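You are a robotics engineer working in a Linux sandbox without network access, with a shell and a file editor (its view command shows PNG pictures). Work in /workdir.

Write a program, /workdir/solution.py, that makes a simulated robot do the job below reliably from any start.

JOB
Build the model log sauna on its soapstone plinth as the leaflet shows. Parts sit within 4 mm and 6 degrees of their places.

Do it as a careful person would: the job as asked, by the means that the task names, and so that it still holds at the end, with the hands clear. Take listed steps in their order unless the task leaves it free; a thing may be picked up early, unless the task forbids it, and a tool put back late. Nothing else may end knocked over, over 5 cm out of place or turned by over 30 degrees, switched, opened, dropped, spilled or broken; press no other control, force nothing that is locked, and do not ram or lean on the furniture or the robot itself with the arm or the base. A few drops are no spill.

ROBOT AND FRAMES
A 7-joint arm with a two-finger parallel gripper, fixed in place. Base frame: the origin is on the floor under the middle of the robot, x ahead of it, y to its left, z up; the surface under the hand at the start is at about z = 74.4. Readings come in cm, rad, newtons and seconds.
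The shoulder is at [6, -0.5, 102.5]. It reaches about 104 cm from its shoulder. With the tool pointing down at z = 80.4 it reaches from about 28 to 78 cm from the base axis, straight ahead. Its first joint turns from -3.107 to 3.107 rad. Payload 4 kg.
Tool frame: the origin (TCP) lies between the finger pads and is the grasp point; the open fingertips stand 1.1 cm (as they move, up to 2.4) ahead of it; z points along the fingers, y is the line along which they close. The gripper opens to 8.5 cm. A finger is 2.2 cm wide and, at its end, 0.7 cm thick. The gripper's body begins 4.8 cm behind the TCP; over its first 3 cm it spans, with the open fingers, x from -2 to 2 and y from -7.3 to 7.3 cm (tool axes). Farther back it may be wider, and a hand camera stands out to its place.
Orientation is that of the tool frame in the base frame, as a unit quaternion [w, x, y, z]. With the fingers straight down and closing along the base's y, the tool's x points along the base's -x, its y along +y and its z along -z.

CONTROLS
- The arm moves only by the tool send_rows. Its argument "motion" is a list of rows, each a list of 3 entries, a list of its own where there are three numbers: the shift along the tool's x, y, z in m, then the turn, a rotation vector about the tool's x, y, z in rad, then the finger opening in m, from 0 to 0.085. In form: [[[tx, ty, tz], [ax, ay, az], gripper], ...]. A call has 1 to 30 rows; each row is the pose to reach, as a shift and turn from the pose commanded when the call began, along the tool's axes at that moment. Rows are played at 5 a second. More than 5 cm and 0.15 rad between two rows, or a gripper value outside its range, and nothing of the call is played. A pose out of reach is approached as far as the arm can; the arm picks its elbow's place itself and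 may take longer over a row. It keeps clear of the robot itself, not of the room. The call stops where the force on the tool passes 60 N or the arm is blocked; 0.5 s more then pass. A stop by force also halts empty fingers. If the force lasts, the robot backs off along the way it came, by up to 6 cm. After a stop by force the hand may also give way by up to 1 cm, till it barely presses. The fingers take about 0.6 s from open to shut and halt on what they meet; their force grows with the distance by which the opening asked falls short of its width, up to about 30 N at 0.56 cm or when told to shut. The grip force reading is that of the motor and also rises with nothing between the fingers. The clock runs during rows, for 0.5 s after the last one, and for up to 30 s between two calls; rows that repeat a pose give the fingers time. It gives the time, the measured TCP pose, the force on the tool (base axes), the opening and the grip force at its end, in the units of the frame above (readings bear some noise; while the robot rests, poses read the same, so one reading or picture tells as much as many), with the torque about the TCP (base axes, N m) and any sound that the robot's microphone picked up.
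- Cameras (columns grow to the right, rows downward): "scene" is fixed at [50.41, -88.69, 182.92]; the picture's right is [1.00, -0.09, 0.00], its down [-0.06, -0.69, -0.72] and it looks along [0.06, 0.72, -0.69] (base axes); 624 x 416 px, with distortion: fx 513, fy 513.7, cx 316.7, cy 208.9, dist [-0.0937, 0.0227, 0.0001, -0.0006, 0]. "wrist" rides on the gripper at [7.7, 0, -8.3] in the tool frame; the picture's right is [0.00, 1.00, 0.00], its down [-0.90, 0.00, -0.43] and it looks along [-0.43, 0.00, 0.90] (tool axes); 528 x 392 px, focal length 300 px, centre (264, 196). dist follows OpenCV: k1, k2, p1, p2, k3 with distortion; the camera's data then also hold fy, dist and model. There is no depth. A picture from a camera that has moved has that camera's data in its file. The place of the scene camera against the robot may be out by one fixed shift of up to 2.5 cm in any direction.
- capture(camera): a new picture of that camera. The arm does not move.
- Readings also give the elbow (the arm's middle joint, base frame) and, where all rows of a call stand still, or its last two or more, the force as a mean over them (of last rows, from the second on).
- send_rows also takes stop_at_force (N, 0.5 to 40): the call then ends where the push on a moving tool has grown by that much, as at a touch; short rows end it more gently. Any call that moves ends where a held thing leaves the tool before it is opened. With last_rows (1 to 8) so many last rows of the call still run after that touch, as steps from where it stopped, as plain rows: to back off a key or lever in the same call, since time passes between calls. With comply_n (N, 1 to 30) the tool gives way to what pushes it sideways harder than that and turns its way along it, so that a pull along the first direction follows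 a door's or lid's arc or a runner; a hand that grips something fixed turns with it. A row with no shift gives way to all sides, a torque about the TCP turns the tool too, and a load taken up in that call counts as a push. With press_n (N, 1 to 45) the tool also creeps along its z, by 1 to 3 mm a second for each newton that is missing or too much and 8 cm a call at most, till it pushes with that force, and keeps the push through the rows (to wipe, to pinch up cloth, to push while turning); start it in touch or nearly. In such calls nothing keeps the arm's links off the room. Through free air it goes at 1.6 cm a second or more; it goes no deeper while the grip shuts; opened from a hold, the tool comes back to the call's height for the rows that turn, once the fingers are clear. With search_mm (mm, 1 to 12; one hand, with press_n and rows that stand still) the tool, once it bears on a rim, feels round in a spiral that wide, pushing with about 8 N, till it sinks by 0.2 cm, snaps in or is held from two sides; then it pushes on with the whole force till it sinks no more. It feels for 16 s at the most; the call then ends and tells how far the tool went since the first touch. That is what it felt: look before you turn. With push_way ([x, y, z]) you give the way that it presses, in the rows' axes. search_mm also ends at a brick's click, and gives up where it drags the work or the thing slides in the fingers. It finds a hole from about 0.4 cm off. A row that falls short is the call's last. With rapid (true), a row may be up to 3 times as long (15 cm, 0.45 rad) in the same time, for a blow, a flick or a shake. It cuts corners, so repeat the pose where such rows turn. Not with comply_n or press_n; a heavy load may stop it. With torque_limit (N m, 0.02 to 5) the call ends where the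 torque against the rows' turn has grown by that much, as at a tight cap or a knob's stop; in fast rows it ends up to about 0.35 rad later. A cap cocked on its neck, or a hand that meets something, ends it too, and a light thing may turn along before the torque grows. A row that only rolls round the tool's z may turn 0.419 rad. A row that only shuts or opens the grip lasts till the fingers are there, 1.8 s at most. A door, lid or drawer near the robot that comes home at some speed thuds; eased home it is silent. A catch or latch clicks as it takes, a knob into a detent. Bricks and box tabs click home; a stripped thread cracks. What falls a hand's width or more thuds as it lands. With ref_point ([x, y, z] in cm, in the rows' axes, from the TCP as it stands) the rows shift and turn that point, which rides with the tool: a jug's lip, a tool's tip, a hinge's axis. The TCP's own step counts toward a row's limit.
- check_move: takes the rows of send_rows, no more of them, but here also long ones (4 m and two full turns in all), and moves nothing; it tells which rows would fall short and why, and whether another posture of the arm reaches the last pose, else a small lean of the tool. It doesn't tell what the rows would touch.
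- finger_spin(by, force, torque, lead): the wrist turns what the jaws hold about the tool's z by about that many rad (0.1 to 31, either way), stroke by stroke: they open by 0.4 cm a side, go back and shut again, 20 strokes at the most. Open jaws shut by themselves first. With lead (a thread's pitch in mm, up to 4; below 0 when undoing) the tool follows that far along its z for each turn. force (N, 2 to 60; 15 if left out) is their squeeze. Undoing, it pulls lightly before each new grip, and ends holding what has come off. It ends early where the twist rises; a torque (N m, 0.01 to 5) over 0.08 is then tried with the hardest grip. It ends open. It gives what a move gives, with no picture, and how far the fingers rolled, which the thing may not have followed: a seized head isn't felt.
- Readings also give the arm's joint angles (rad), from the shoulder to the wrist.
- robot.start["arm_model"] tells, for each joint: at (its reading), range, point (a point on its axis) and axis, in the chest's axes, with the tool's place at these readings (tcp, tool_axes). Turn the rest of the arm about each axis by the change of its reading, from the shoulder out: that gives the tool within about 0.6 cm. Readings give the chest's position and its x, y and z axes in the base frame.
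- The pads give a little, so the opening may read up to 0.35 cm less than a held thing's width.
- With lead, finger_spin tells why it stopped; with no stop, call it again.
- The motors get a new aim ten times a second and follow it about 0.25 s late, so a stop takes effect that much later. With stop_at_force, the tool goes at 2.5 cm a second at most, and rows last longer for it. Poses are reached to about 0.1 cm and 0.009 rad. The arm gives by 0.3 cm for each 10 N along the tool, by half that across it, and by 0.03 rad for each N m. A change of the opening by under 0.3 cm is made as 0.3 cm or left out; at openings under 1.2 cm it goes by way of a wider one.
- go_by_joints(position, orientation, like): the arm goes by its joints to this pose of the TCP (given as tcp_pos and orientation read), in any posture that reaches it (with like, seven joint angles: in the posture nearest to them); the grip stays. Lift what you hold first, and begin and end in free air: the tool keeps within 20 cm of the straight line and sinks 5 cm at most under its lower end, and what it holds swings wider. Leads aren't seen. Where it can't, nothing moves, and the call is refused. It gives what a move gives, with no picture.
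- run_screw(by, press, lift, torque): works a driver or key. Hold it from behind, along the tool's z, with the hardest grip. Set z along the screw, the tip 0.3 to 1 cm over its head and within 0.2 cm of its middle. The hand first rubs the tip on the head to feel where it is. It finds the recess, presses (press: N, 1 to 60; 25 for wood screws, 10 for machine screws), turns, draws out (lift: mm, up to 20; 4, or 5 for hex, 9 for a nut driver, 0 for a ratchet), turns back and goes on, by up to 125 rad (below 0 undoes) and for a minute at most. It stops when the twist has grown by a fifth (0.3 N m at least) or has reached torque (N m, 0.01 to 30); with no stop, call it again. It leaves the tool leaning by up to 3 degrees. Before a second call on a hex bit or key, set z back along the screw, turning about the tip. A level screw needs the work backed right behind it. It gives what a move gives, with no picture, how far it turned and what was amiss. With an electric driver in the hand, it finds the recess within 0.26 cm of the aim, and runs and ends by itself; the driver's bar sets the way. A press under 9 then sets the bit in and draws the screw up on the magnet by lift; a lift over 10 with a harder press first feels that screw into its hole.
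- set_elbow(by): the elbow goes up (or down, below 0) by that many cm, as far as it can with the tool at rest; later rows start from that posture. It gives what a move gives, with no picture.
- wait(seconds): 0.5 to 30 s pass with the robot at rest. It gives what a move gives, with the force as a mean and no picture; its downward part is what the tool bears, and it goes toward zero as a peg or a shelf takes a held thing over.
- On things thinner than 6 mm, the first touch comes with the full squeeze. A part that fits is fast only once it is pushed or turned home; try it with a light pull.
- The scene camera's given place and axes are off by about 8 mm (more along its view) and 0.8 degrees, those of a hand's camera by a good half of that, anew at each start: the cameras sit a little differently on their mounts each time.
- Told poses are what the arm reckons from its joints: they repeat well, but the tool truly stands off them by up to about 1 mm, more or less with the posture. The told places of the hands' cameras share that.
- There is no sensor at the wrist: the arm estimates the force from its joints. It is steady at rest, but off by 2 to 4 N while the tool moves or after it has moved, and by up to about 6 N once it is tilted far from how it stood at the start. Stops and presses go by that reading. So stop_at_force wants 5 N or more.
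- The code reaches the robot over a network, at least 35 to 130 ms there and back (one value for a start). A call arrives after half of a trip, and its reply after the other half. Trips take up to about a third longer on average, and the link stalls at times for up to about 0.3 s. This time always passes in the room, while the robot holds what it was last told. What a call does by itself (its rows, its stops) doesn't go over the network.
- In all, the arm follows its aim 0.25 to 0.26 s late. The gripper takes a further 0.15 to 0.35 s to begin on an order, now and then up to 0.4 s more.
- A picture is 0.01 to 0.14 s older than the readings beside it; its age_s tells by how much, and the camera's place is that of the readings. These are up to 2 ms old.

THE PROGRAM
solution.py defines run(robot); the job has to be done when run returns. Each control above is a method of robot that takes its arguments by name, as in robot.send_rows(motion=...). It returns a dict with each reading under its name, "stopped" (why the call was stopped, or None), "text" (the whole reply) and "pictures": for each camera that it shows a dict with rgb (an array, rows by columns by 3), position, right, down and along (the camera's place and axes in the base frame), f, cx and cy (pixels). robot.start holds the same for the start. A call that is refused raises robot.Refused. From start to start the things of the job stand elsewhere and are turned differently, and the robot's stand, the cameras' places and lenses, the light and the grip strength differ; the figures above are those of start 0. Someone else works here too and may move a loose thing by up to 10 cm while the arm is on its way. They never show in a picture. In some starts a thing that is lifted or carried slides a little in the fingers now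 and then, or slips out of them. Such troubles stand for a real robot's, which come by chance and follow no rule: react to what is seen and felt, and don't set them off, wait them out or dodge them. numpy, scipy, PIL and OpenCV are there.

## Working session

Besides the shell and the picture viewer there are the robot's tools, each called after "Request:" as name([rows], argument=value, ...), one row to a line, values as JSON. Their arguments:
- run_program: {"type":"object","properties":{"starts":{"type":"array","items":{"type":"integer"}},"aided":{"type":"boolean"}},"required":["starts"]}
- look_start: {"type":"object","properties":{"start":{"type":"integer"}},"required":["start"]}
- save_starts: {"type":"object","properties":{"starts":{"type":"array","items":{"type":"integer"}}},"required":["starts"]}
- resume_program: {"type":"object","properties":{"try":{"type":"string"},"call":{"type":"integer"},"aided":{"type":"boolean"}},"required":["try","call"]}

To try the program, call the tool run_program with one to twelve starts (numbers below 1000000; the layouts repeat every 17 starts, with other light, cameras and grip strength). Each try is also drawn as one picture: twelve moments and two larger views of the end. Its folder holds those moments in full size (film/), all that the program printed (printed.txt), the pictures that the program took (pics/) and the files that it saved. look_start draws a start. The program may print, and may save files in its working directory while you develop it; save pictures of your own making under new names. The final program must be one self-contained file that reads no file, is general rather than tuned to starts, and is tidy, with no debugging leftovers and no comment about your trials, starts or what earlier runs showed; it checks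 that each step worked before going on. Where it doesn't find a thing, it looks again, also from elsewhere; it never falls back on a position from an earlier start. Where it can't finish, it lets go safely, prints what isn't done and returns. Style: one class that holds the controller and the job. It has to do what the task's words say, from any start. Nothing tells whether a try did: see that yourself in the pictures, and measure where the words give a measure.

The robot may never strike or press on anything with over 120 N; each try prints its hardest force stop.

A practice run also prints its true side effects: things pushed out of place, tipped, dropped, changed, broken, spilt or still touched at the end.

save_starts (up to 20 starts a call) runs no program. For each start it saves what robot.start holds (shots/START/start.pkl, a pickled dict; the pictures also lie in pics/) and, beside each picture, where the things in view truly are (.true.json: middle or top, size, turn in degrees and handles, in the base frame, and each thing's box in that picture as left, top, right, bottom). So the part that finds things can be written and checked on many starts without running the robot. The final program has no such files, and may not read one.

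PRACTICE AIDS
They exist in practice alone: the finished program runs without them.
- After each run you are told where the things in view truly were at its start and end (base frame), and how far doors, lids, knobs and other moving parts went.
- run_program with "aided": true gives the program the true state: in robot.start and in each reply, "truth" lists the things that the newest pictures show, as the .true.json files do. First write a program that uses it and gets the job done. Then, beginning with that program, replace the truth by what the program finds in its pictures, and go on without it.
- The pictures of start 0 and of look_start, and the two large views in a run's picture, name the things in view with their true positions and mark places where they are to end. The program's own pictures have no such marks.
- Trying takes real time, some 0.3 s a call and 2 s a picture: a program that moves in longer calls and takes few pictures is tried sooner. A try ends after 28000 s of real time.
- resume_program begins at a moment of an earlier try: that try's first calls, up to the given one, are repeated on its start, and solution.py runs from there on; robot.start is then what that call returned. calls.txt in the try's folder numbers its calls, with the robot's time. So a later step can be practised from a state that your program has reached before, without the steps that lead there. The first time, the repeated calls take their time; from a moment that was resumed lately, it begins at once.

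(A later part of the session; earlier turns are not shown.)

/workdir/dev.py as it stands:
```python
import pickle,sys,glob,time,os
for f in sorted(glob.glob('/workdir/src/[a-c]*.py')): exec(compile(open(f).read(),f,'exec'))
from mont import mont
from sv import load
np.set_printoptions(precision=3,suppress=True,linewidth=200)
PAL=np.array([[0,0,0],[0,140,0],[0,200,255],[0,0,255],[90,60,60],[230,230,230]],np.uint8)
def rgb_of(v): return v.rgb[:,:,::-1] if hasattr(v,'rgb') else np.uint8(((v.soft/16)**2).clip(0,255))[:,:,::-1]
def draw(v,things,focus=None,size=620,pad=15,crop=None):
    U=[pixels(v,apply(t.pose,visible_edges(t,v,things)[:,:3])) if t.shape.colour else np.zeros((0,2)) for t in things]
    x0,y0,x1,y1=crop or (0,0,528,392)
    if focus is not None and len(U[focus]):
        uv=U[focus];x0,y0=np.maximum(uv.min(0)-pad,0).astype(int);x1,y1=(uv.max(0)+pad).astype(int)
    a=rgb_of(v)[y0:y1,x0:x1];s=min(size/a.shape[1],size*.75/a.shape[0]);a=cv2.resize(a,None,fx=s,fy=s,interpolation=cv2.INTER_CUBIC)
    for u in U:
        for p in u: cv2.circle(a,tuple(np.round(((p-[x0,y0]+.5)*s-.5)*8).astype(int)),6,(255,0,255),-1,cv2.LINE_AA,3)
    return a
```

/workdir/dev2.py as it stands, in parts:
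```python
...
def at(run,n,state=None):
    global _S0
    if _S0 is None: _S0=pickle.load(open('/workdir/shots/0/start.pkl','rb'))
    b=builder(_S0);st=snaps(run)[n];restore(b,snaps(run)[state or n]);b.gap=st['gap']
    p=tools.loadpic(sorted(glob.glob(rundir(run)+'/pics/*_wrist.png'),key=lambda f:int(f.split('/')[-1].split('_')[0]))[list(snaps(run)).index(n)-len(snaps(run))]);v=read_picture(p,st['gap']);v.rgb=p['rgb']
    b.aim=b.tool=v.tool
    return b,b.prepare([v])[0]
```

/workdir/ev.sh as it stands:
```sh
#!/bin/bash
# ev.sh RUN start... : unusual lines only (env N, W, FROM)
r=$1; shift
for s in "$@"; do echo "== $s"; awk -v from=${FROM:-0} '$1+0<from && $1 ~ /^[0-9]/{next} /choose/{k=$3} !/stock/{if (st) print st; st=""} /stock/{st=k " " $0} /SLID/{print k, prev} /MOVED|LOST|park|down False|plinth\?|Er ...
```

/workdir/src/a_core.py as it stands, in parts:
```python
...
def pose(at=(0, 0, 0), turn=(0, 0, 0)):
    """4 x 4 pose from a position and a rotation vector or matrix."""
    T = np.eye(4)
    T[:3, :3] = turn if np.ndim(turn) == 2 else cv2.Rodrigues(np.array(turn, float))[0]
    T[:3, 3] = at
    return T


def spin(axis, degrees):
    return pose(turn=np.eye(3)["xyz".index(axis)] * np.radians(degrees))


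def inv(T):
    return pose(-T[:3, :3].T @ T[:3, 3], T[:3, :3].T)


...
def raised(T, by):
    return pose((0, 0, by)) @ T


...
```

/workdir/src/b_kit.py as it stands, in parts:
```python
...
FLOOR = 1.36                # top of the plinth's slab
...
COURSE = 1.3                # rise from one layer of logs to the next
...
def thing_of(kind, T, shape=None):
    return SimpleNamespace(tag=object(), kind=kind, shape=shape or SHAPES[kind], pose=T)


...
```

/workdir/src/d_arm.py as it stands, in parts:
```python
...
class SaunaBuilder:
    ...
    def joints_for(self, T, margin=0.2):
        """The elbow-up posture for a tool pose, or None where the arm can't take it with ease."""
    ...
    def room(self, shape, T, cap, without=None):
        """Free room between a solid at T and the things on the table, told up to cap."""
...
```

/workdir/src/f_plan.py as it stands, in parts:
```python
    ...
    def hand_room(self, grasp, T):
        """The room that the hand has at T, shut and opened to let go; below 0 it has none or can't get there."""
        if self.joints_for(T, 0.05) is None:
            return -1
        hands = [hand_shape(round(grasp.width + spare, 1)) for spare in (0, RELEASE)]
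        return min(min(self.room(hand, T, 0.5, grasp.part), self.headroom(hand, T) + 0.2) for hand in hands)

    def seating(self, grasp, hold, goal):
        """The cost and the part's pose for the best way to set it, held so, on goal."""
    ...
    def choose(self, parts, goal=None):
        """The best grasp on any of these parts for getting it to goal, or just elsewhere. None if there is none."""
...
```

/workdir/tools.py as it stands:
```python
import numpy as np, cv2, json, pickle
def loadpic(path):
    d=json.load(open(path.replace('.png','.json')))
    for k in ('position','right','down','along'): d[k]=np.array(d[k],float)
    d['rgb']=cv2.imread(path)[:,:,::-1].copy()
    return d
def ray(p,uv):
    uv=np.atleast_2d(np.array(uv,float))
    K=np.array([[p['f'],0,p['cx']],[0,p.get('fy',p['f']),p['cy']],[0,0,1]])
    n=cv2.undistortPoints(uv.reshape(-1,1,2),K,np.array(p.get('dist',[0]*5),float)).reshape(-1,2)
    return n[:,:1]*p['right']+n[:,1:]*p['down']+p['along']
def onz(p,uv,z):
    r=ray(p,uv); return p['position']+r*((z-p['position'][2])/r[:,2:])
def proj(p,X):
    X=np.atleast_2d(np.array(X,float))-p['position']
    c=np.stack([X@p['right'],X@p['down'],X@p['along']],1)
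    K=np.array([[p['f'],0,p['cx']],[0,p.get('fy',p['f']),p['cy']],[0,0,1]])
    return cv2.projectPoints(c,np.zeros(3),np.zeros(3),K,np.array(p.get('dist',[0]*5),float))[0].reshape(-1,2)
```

```bash
cd /workdir && FROM=50 N=90 W=110 ./ev.sh 016 104 105 106 108 110 111 113 114 115 | grep -v "hold 0.[4-9]\|down False\|posture\|LOST\|stock\|hunt.*None\|park" | cut -d' ' -f2- | sed 's/NOTE //' | awk '/^1[01][0-9]$/{printf "\n== %s: ",$0;next}{printf "%s; ",$0}' | cut -c1-1300; cat > t32.py <<'E'
from dev2 import *
b,v=at('016_start115',1051);g=b.choose([t for t in b.loose if t.kind=='gable']);b.grasp,b.held,b.hold=g,g.part,g.hold;b.loose.remove(g.part);b.verbose=1
for end in (0,180):
    T = b.plinth.pose @ spin("z", end) @ pose((6.5, 0, FLOOR + 6 * COURSE + 2.16)) @ spin("z", 90) @ spin("x", 90)
    c,s=b.seating(g,g.hold,T);print(end,c,b.room(g.part.shape,raised(T,1),.5),b.choose([thing_of('gable',T)]) is None,[(b.joints_for(T@S@inv(g.hold)),b.hand_room(g,T@S@inv(g.hold))) for S in g.part.shape.same])
E
python3 t32.py
```

```text
== 104: 60 dropped stove 0 tilt; 110 top [0.23 0.26]; 229 seat 0.65 [-0.02 0.03 0.64] [0. 0. 0.]; 380 other way round; 392 dropped stub log 9 near; 463 dropped stub log 10 house; 526 hunt stub log lump 7 [53.94 14.97 74.89] [0.2  0.98 0.03] [0.22 0.68]; 687 dropped gable 17 house; 732 hunt gable plinth 7 [44.29 32.5  86.59] [0.  0.01 1. ] [0.18 0.87]; 782 dropped chimney 19 seat; 827 hunt chimney plinth 7 [49.43 28.61 92.48] [-0.01 -0.01 1. ] [0.08 0.66]; 827 found at its place; 
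== 105: 51 MOVED; 54 missed; 103 dropped stove 0 tilt; 230 dropped stub log 4 seat; 271 hunt stub log plinth 7 [42.68 35.16 78.03] [ 0.01 -0.01 1. ] [0.06 0.66]; 271 found at its place; 392 dropped stub log 10 tilt; 534 placed long log 0.49 0.05 0.1; 578 dropped gable 17 near; 652 placed roof 0.47 0.14 0.0; 652 second look; 670 dropped chimney 19 seat; 711 hunt chimney plinth 7 [51.56 33.24 92.99] [-0.03 0.93 -0.37] [0.15 0.62]; 714 confirm chimney 0.45 0.38 0.5 [ 0. 0. 1. 4. 10. 0.]; 718 MOVED; 721 missed; 762 hunt chimney plinth 7 [51.62 33.52 93. ] [ 0.06 -0.93 -0.36] [0.15 0.57]; 769 MOVED; 772 missed; 813 hunt chimney plinth 7 [51.6  33.47 93. ] [-0.05 0.93 -0.36] [0.15 0.6 ]; 816 confirm chimney 0.48 0.22 0.4 [ 0. 0. 2. 4. 10. 0.]; 820 MOVED; 823 missed; 864 hunt chimney plinth 7 [51.77 33.62 92.98] [ 0.94 0.1  -0.32] [0.15 0.6 ]; 904 house moved; 957 house moved; 1002 seat 1.03 [0.07 0.03 1.02] [0. 0. 0.]; 1007 seat 1.05 [-0.03 -0.05 1.04] [-0.08 0. 0. ]; 1012 seat 1.06 [-0.14 0.13 1.05] [-0.12 0.04 0. ]; 1022 second look; 
== 106: 84 dropped door 1 seat; 131 hunt door plinth 7 [49.19 18.12 78.46] [-0. -0. 1.] [0.2  0.85]; 133 found at its place; 214 dropped long log 6 seat; 261 hunt long log plinth 7 [56.12 23.8  77.85] [-0. -0. -1.] [0.14 0.77]; 263 found at its place; 415 dropped long log 15 near; 484 dropped gable 16 seat; 546 hunt gable gable 7 [56.16 16.78 85.33] [ 0.  -0.93 0.38] [0.08 0.58]; 567 placed gable 0.97 0.33 0.2; 567 second look; 573 placed gable 0.89 0.35 0.2; 678 dropped chimney 19 house; 724 hunt chimney plinth 7 [53.35 20.89 94.1 ] [0. 0. 1.] [0.15 0.73]; 736 seat 0.90 [0.05 0.02 0.88] [0. 0. 0.]; 739 seat 0.90 [-0.11 0.03 0.89] [-0.08 0. 0. ]; 743 seat 0.91 [-0.02 -0.07 0.91] [ 0. -0.08 0. ]; 746 seat 0.92 [ 0.15 -0.08 0.92] [ 0.16 -0.04 0.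 ]; 749 seat 0.89 [0.08 0.16 0.88] [0.04 0.12 0. ]; 752 seat 0.92 [-0.19 -0.1 0.92] [-0.2 -0.08 0. ]; 755 seat 0.92 [-0.13 0.16 0.91] [-0.08 0.12 0. ]; 758 seat 0.94 [ 0.3 -0.02 0.93] [0.24 0.04 0. ]; 762 seat 0.92 [0.23 0.07 0.91] [0.2 0.08 0. ]; 767 seat 0.90 [ 0.03 -0.16 0.89] [ 0. -0.16 0. ]; 770 seat 0.91 [-0.26 0.01 0.9 ] [-0.28 0.04 0. ]; 
== 108: 55 dropped stove 0 house; 96 hunt stove plinth 7 [48.92 37.23 78.64] [ 0.01 -0.01 -1. ] [0.22 0.78]; 104 top [0.12 0.32]; 193 hunt short log plinth 7 [41.3  29.81 77.7 ] [-0.  -0.01 1. ] [0.19 0.77]; 193 found at its place; 253 dropped long log 6 seat; 294 hunt long log plinth 7 [43.11 37.85 79. ] [-0.  0.03 1. ] [0.11 0.74]; 294 found at its place; 565 dropped long log 15 seat; 606 hunt long log plinth 7 [49.33 31.31 84.12] [ 0.  -0.01 -1. ] [0.14 0.78]; 606 found at its place; 618 dropped gable 16 tilt; 
== 110: 61 dropped stove 0 tilt; 114 top [0.21 0.22]; 325 dropped stub log 9 house; 371 hunt stub log plinth 7 [49.75 14.93 82.71] [-0.26 0.11 0.96] [0.21 0.82]; 457 dropped short log 12 tilt; 660 dropped gable 16 seat; 706 hunt gable plinth 7 [59.84 9.26 86.13] [-0. -0. 1.] [0.16 0.88]; 708 found at its place; 736 dropped roof 18 near; 814 seat 0.98 [-0.01 0.03 0.97] [0. 0. 0.]; 
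== 111: 59 dropped stove 0 house; 103 hunt stove plinth 7 [50.44 29.73 78.03] [-0.03 -0.82 -0.58] [0.2  0.72]; 112 top [0.12 0.24]; 218 dropped stub log 4 near; 271 hunt stub log lump 7 [61.21 38.34 76.2 ] [-0.19 -0.98 0.09] [0.35 0.83]; 516 dropped long log 14 seat; 559 hunt long log plinth 7 [54.25 36.11 83.75] [-0. 0. -1.] [0.17 0.81]; 559 found at its place; 624 dropped gable 17 tilt; 
== 113: 82 dropped door 1 seat; 128 hunt door plinth 7 [37.26 37.6  78.28] [ 0. -0. 1.] [0.2  0.81]; 128 found at its place; 176 dropped stub log 4 house; 241 MOVED; 244 missed; 415 dropped long log 11 seat; 461 hunt long log plinth 7 [32.4  45.19 80.22] [ 0.  -0.01 -1. ] [0.15 0.8 ]; 461 found at its place; 560 dropped gable 17 house; 606 hunt gable plinth 7 [31.96 40.16 84.93] [ 0.  1.  -0.01] [0.18 0.73]; 626 missed; 672 hunt gable plinth 7 [26.9  36.16 84.93] [0.  1.  0.02] [0.25 0.82]; 674 missed; 720 hunt gable plinth 7 [26.91 36.16 84.91] [-0.  1.  0.01] [0.26 0.84]; 722 missed; 768 hunt gable plinth 7 [26.92 36.17 84.94] [0.  1.  0.01] [0.26 0.82]; 769 missed; 816 hunt gable plinth 7 [26.92 36.16 84.93] [ 0.  -1.  0.01] [0.26 0.83]; 817 missed; 864 hunt gable plinth 7 [26.91 36.17 84.93] [0.  1.  0.01] [0.25 0.83]; 865 missed; 912 hunt gable plinth 7 [26.9  36.17 84.93] [0.  1.  0.01] [0.27 0.84]; 914 missed; 960 hunt gable plinth 7 [26.91 36.16 84.93] [-0.  -1.  0.02] [0.26 0.81]; 961 missed; 1008 hunt gable plinth 7 [26.92 36.16 84.92] [0.  1.  0.01] [0.27 0.84]; 1010 missed; 1056 hunt gable plinth 7 [26.91 36.17 84.91] [0.  1.  0.02] [0.26 0.83]; 1058 missed; 1104 hunt gable plinth 7 [26.9  36.17 84.91] [ 0.  -1.  0.02] [0.26 0.82]; 
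== 114: 79 dropped door 1 near; 130 hunt door lump 7 [59.81 33.21 76.39] [-0.01 -0.9  0.44] [0.3  0.83]; 141 top [0.95 0.01]; 276 dropped short log 7 tilt; 364 hunt short log short log 7 [19.62 33.45 74.67] [0. 1. 0.] [0.13 0.78]; 414 dropped stub log 9 near; 641 hunt short log lump 7 [19.63 33.45 74.7 ] [ 0. 1. -0.] [0.29 0.79]; 780 dropped gable 17 tilt; 831 hunt gable lump 7 [55.56 14.64 74.68] [-0. 1. -0.] [0.36 0.86]; 916 dropped roof 18 near; 
== 115: 82 dropped door 1 seat; 124 hunt door plinth 7 [45.78 25.29 79.5 ] [-0. 0. 1.] [0.16 0.7 ]; 124 found at its place; 152 dropped short log 3 house; 203 hunt short log lump 7 [56.03 17.78 75.78] [ 0.  -1.  -0.02] [0.16 0.59]; 387 dropped long log 11 seat; 439 hunt short log lump 7 [56.04 17.78 75.78] [ 0.  -1.  -0.03] [0.14 0.57]; 439 hunt gable lump 7 [58.72 9.37 77.84] [0.  0.02 1. ] [0.25 0.73]; 454 hunt long log plinth 7 [52.55 31.14 81.48] [-0. 0. -1.] [0.09 0.61]; 454 found at its place; 495 other way round; 502 MOVED; 505 missed; 568 MOVED; 571 missed; 768 dropped gable 16 tilt; 979 MOVED; 982 missed; 
choose gable [53.392 23.228 86.228] cost 1.25 6.29 3.4 [1.69  0.    4.843] [-0.262  0.965 -0.   ]
0 inf -0.8899999856948853 False [(array([0.403, 0.689, 0.   , 1.432, 0.   , 1.021, 0.298]), -0.6299999952316284), (None, -1)]
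choose gable [45.004 33.161 86.228] cost 0.50 5.50 3.4 [-0.695  0.     5.157] [ 0.768 -0.64  -0.   ]
180 inf 0.5 False [(None, -1), (None, -1)]
```

```bash
cd /workdir && wc -l src/* && cat mk.sh && cat src/a_core.py src/b_kit.py
```

```text
  138 src/a_core.py
  214 src/b_kit.py
  394 src/c_vision.py
  184 src/d_arm.py
  273 src/e_see.py
  150 src/f_plan.py
  194 src/g_job.py
    4 src/z_run.py
 1551 total
#!/bin/bash
# ./mk.sh dev [extra.py] -> solution with traces ; ./mk.sh -> clean
cd /workdir
if [ "$1" = dev ]; then cat src/*.py devtail.py $2 > solution.py; else cat src/*.py | grep -v '#D$' > solution.py; fi
python3 -c "import ast;ast.parse(open('solution.py').read())" && wc -l solution.py
import functools
import itertools
from collections import Counter
from types import SimpleNamespace

import cv2
import numpy as np
from scipy import ndimage
from scipy.spatial import ConvexHull
from scipy.spatial.transform import Rotation

# ---------------------------------------------------------------- poses


def pose(at=(0, 0, 0), turn=(0, 0, 0)):
    """4 x 4 pose from a position and a rotation vector or matrix."""
    T = np.eye(4)
    T[:3, :3] = turn if np.ndim(turn) == 2 else cv2.Rodrigues(np.array(turn, float))[0]
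    T[:3, 3] = at
    return T


def spin(axis, degrees):
    return pose(turn=np.eye(3)["xyz".index(axis)] * np.radians(degrees))


def inv(T):
    return pose(-T[:3, :3].T @ T[:3, 3], T[:3, :3].T)


def apply(T, points):
    return np.asarray(points, float) @ T[:3, :3].T + T[:3, 3]


def unit(vector):
    return np.asarray(vector, float) / np.linalg.norm(vector)


def raised(T, by):
    return pose((0, 0, by)) @ T


def rotvec(R):
    return Rotation.from_matrix(R[:3, :3]).as_rotvec()


def heading(T):
    return np.degrees(np.arctan2(T[1, 0], T[0, 0]))


def apart(A, B):
    """Distance (cm) and angle (degrees) between two poses."""
    return np.linalg.norm(A[:3, 3] - B[:3, 3]), np.degrees(np.linalg.norm(rotvec(inv(A) @ B)))


def between(A, B, share):
    turn = pose(turn=rotvec(inv(A) @ B) * share)[:3, :3]
    return pose(A[:3, 3] + (B[:3, 3] - A[:3, 3]) * share, A[:3, :3] @ turn)


def slides(shifts, drops, swings):
    """Every combination of a shift along x, one along z and a turn about y (degrees): its amounts and its pose."""
    amounts = np.array(list(itertools.product(shifts, drops, swings)))
    poses = np.tile(np.eye(4), (len(amounts), 1, 1))
    poses[:, :3, :3] = Rotation.from_rotvec(np.radians(amounts[:, 2:]) * (0, 1, 0)).as_matrix()
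    poses[:, [0, 2], 3] = amounts[:, :2]
    return amounts, poses


# ---------------------------------------------------------------- solids made of convex pieces


def box(x, y, z):
    """Corners of a box; each side is a (low, high) pair or a half width."""
    return np.array(list(itertools.product(*[s if np.ndim(s) else (-s, s) for s in (x, y, z)])), float)


def face_planes(pieces):
    """The planes of each piece, padded to one length with planes that exclude nothing."""
    sets = [np.unique(ConvexHull(v).equations.round(5) + 0.0, axis=0) for v in pieces]
    planes = np.tile([0, 0, 0, -1e3], (len(sets), max(map(len, sets)), 1))
    for row, found in zip(planes, sets):
        row[:len(found)] = found
    return planes.astype(np.float32)


def plane_heights(planes, points):
    flat = planes.reshape(-1, 4)
    return (np.float32(points) @ flat[:, :3].T + flat[:, 3]).reshape(-1, *planes.shape[:2])


def distance(planes, points):
    """Lower bound on the distance of points from a solid, below 0 inside."""
    return plane_heights(planes, points).max(2).min(1)


def ray_entries(planes, eye, points):
    """For the rays eye -> point, the share of the way at which each piece is entered (inf: missed)."""
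    start = plane_heights(planes, [eye])
    slope = plane_heights(planes, points) - start
    with np.errstate(divide="ignore", invalid="ignore"):
        cross = -start / slope
    enter = np.where(slope < 0, cross, 0).max(2)
    leave = np.where(slope >= 0, cross, np.inf).min(2)
    return np.where((enter < leave) & (leave > 0), enter, np.inf)


def creases(vertices):
    """The edges of a convex piece: two corner indices and the normals of the two faces."""
    hull = ConvexHull(vertices)
    for a, others in enumerate(hull.neighbors):
        for b in others:
            if a < b and hull.equations[a, :3] @ hull.equations[b, :3] < 0.97:
                i, j = sorted(set(hull.simplices[a]) & set(hull.simplices[b]))
                yield i, j, hull.equations[a, :3], hull.equations[b, :3]


def edge_samples(pieces, planes, spacing=0.25):
    """Points on the edges that show on the outside of a solid: place, direction and the two faces' normals."""
    rows = []
    for v in pieces:
        for i, j, n1, n2 in creases(v):
            length = np.linalg.norm(v[j] - v[i])
            if length < 0.45:
                continue
            count = int(round(min(length, 2 * np.sqrt(length)) / spacing))
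            share = (np.arange(count) + 0.75) / (count + 0.5)
            way = (v[j] - v[i]) / length
            at = v[i] + share[:, None] * (v[j] - v[i])
            bare, walled = [], []
            for n, other in ((n1, n2), (n2, n1)):
                out = other - n * (other @ n)
                out *= 0.03 / np.linalg.norm(out)
                bare.append(distance(planes, at + 0.02 * n - out) > 0)
                walled.append(distance(planes, at + 0.02 * n + out) < 0)
            shows = bare[0] & bare[1] | bare[0] & walled[0] | bare[1] & walled[1]
            rows += [np.r_[p, way, n1, n2] for p in at[shows]]
    return np.array(rows)


def resting_poses(corners, middle, same):
    """The ways in which a shape can lie on a level top, upright first; its middle is over the origin."""
    rests, downs = [], []
    for plane in sorted(face_planes([corners])[0].astype(float), key=lambda p: p[2]):
        turn = Rotation.align_vectors([[0, 0, -1]], [plane[:3]])[0].as_matrix()
        T = pose((*-(turn @ middle)[:2], -plane[3]), turn)
        placed = apply(T, corners)
        foot = cv2.convexHull(np.float32(placed[placed[:, 2] < 0.03, :2]))
        steady = cv2.pointPolygonTest(foot, (0, 0), True) > 0.08 * apply(T, middle)[2]
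        if steady and all(down @ S[:3, :3] @ plane[:3] < 0.98 for down in downs for S in same):
            rests.append(T)
            downs.append(plane[:3])
    return rests


def solid(pieces, colour=None, turns=2, flips=False):
    """A rigid shape. It looks the same after 1 / turns of a turn about z and, with flips, upside down."""
    planes = face_planes(pieces)
    corners = np.vstack(pieces)
    low, high = corners.min(0), corners.max(0)
    middle = (low + high) / 2
    wire = np.vstack([np.linspace(v[i], v[j], 2 + int(np.linalg.norm(v[j] - v[i]) / 0.6))
                      for v in pieces for i, j, _, _ in creases(v)])
    shape = SimpleNamespace(pieces=pieces, planes=planes, corners=corners, low=low, high=high, middle=middle,
                            core=planes + np.float32([0, 0, 0, 0.004]), bounds=face_planes([box(*zip(low, high))]),
                            wire=np.unique(wire.round(3), axis=0), colour=colour)
    shape.same = [spin("z", 360 * k / turns) @ pose((0, 0, f * high[2])) @ spin("x", 180 * f)
                  for f in range(1 + flips) for k in range(turns)]
    if colour:
        shape.edges = edge_samples(pieces, planes)
        shape.rests = resting_poses(corners, middle, shape.same)
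    return shape


def room_between(a, A, b, B, cap):
    """Free room between the solid a at A and the solid b at B, told up to cap; below 0 they overlap."""
    room = cap
    for first, second, T in ((a, b, inv(B) @ A), (b, a, inv(A) @ B)):
        points = apply(T, first.wire)
        near = points[((points > second.low - cap) & (points < second.high + cap)).all(1)]
        if len(near):
            room = min(room, float(distance(second.planes, near).min()))
    return room


# ---------------------------------------------------------------- the kit (cm; origin under a part's middle)

FLOOR = 1.36                # top of the plinth's slab
WALL_X, WALL_Y = 6.8, 4.5   # the walls' middle planes, from the middle of the house
COURSE = 1.3                # rise from one layer of logs to the next
NOTCH = 0.98                # half the width of a notch
HEARTH = (2.8, 0.8)         # middle of the red frame that takes the stove
SOCKET_FLOOR = 6.87         # where the chimney stands, over the roof's eaves


def log_pieces(x0, x1, notches, half=False):
    """A chamfered log with notches above and below, or the upper half of one."""
    top = 1.28 if half else 2.52
    cuts = [x0] + [x + s * NOTCH for x in notches for s in (-1, 1)] + [x1]
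    pieces = [box((x - NOTCH, x + NOTCH), 0.9, (0 if half else 0.6, top - 0.6)) for x in notches]
    for a, b in zip(cuts[::2], cuts[1::2]):
        pieces.append(np.vstack([box((a, b), 0.9, (0 if half else 0.29, top - 0.29)),
                                 box((a + 0.1, b - 0.1), 0.6, (top,) if half else (0, top))]))
    return pieces


def frame_pieces(outer, inner, z):
    return [box(outer, (inner, outer), z) * (1, s, 1) for s in (1, -1)] + \
           [box((inner, outer), inner, z) * (s, 1, 1) for s in (1, -1)]


def kit_shapes():
    front = log_pieces(-9.5, -2.29, [-WALL_X], True) + log_pieces(2.29, 9.5, [WALL_X], True)
    plinth = [box(10.76, (-8.44, 7.95), (0, FLOOR)), box(1.75, (-8, -6.33), (FLOOR, FLOOR + 0.39))]
    plinth += [v + (0, WALL_Y, FLOOR) for v in log_pieces(-9.5, 9.5, [-WALL_X, WALL_X], True)]
    plinth += [v + (0, -WALL_Y, FLOOR) for v in front]
    plinth += [v + (*HEARTH, FLOOR) for v in frame_pieces(1.81, 1.52, (0, 0.6))]

    flange = np.vstack([box((1.6, 2.9), (0.98, 1.33), (0.4, 6.04)), box((1.6, 2.9), (1.1, 1.33), (0, 6.44))])
    door = [box(1.6, 0.6, (0, 6.42))] + [box((1.6, 2.2), 0.98, (0, 6.42)) * (s, 1, 1) for s in (1, -1)]
    door += [flange * (s, t, 1) for s in (1, -1) for t in (1, -1)]

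    cuts = [-7, -WALL_Y - NOTCH, -WALL_Y + NOTCH, WALL_Y - NOTCH, WALL_Y + NOTCH, 7]
    gable = [np.vstack([box(7, 0.9, (0.6, 1.67)), box((0,), 0.9, (5.86,))])]
    gable += [np.vstack([box((a, b), 0.9, (0.29, 0.6)), box((a + 0.1, b - 0.1), 0.6, (0,))])
              for a, b in zip(cuts[::2], cuts[1::2])]

    slope = np.vstack([box(10, (7.91,), (0,)), box(10, (0,), (4.85,))])
    roof = [np.vstack([slope, slope + (0, 0.31, 0.52)]) * (1, s, 1) for s in (1, -1)]
    roof += [box(10, 0.78, (4.9, SOCKET_FLOOR)), box(1.48, 1.48, (4.3, SOCKET_FLOOR))]
    roof += frame_pieces(1.48, 1.2, (SOCKET_FLOOR, 7.85))

    board = np.vstack([box(21.15, (-9.3, -9), (0.3,)), box(21.15, (5.85, 6.15), (26.3,))])
    return {
        "plinth": solid(plinth, "stone", turns=1),
        "leaflet": solid([board, box(21.15, (-9.1, 10.2), (0, 0.3))], "stone", turns=1),
        "long log": solid(log_pieces(-9.5, 9.5, [-WALL_X, WALL_X]), "wood", flips=True),
        "short log": solid(log_pieces(-7, 7, [-WALL_Y, WALL_Y]), "wood", flips=True),
        "stub log": solid(log_pieces(-3.6, 3.6, [0.9]), "wood", turns=1, flips=True),
        "gable": solid(gable, "wood"),
        "roof": solid(roof, "dark"),
        "door": solid(door, "paint"),
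        "stove": solid([box(1.38, 1.38, (0, 3.29))], "dark", turns=4),
        "chimney": solid([box(1.08, 1.08, (0, 4)), box(1.33, 1.33, (4, 4.45))], "dark", turns=4),
    }


SHAPES = kit_shapes()


def thing_of(kind, T, shape=None):
    return SimpleNamespace(tag=object(), kind=kind, shape=shape or SHAPES[kind], pose=T)


def middle_of(thing):
    return apply(thing.pose, thing.shape.middle)


def turns_to_go(kind, T):
    """How often a part that lies so has to be turned over between the pads till it stands upright."""
    rise = max((T @ same)[2, 2] for same in SHAPES[kind].same)
    if rise > 0.9:
        return 0
    return 1 if rise > -0.3 and any(axis < 2 and abs(T[2, axis]) < 0.5 for _, _, axis, _, _ in pinches(kind)) else 2


def upright(thing):
    return any((thing.pose @ same)[2, 2] > 0.999 for same in thing.shape.same)


def leaflet_steps():
    """The leaflet's parts in its order: step number, kind, and pose on the plinth."""
    def layer(k):
        return FLOOR + COURSE * k - 1.26

    def ends(step, kind, k):
        return [(step, kind, pose((s * WALL_X, 0, layer(k))) @ spin("z", 90)) for s in (-1, 1)]

    def sides(step, k):
        return [(step, "stub log", pose((-5.9, -WALL_Y, layer(k))) @ spin("z", 180)),
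                (step, "stub log", pose((5.9, -WALL_Y, layer(k)))),
                (step, "long log", pose((0, WALL_Y, layer(k))))]

    eaves = layer(7) + 5.86 - 4.85
    return [(2, "stove", pose((*HEARTH, FLOOR))), (2, "door", pose((0, -WALL_Y, FLOOR))),
            *ends(3, "short log", 1), *sides(4, 2), *ends(5, "short log", 3), *sides(6, 4),
            *ends(7, "short log", 5), *[(8, "long log", pose((0, s * WALL_Y, layer(6)))) for s in (1, -1)],
            *ends(9, "gable", 7), (10, "roof", pose((0, 0, eaves))),
            (11, "chimney", pose((0, 0, eaves + SOCKET_FLOOR)))]


def pinches(kind):
    """Where the pads can hold a part: cost, point, closing axis, width, and how far the tips go past the point."""
    if kind.endswith("log"):
        middles, ends = {"long log": ((0, -1.2, 1.2, -2.4, 2.4, -4.4, 4.4), (-8.7, 8.7)),
                         "short log": ((0, -1.1, 1.1, -2.1, 2.1), (-6.3, 6.3)), "stub log": ((-1.45,), (-2.9, 2.8))}[kind]
        spots = [(0.2 * abs(x), x) for x in middles] + [(4, x) for x in ends]
        return [(cost, (x, 0, 1.26), axis, width, 0.85) for cost, x in spots for axis, width in ((1, 1.8), (2, 2.5))]
    return {
        "gable": [(0.3 * abs(x), (x, 0, 4 - 0.5 * abs(x)), 1, 1.8, 1.2) for x in (0, -2.2, 2.2, -4.4, 4.4)]
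        + [(2, (0, 0, 2.93), 2, 5.8, 0.85)],
        "door": [(0, (0, 0, 4.9), 1, 1.2, 1.1), (0, (0, 0, 4.4), 0, 5.8, 1.3)]
        + [(1.5, (x, 0, 4.8), 1, 2.66, 1.1) for x in (-2.25, 2.25)],
        "stove": [(0, (0, 0, 2.1), axis, 2.8, 1.05) for axis in (0, 1)],
        "chimney": [(0, (0, 0, 4.2), axis, 2.7, 1.6) for axis in (0, 1)],
        "roof": [(0, (0, 0, 6.9), 1, 2.96, 1.3), (3, (0, 0, 7.6), 0, 2.96, 0.3)],
    }[kind]


def way_in(y, T):
    """The way in which pads that close along y come to a part at T: from above or, lying level, from its own top."""
    up = T[:3, 2] if abs(y[2]) > 0.75 else np.array([0, 0, 1])
    return unit(y * (y @ up) - up)


# ---------------------------------------------------------------- the hand (cm, tool frame)

MOUNT = pose((7.7, 0, -8.28), np.array([[0, 1, 0], [-0.9027, 0, -0.4303], [-0.4303, 0, 0.9027]]).T)


def fingertip(gap):
    """How far the fingertips stand ahead of the TCP at this opening."""
    return 1.1 + 5.715 * (np.sqrt(1 - (gap / 11.43 - 0.103) ** 2) - 0.768)


@functools.cache
def hand_shape(gap):
    """Pads, fingers and links (the pieces that the hand's camera sees), then body, camera and wrist."""
    y, z = gap / 2, fingertip(gap)
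    pad = box(1.1, (y, y + 0.72), (z - 3.8, z))
    finger = np.vstack([box(0.8, (y + 0.6, y + 1.35), (z - 0.5,)), box(0.8, (y + 0.6, y + 1.6), (z - 2.4,)),
                        box(0.8, (y + 0.6, y + 2.2), (z - 4,))])
    knuckle = np.vstack([box(1.95, (y + 0.1, y + 1.5), (z - 3.9,)), box(1.95, (0.4, 2.2), (-8,))])
    link = np.vstack([box(1.4, (y + 1, y + 3.4), (z - 4.2,)), box(1.4, (3.5, 7.3), (-8,))])
    pieces = [v * (1, s, 1) for v in (pad, finger, knuckle, link) for s in (1, -1)]
    return solid(pieces + [box(2, 2.2, (-8, -4.6)), box(5.2, 4.6, (-14, -7.5)), box((3, 10.5), 4.6, (-14, -7.2)),
                           box((-7.5, 9), 4.8, (-20, -11.5)), box(4.8, 4.8, (-35, -20))])


FOREARM = solid([box((0, 40), 5, 5)])
TOUCH = 7                   # newtons at which a careful move stops
RELEASE = 0.7               # by how much the fingers open to let go
NUDGES = np.array(list(itertools.product(np.linspace(-0.36, 0.36, 19), np.linspace(-0.28, 0.28, 15), [0])))


def nudges(caught):
    """Sideways shifts for a part that has caught at these offsets, the likeliest to let it drop in first."""
    def within_play(offsets):
        return np.exp(-(np.abs(NUDGES - np.array(offsets)[:, None]).max(2) / 0.095) ** 4)

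    belief = np.exp(-np.linalg.norm(NUDGES / (0.11, 0.08, 1), axis=1)) * (1 - 0.9 * within_play(caught)).prod(0)
    return NUDGES[np.argsort(-within_play(NUDGES) @ belief)]
```

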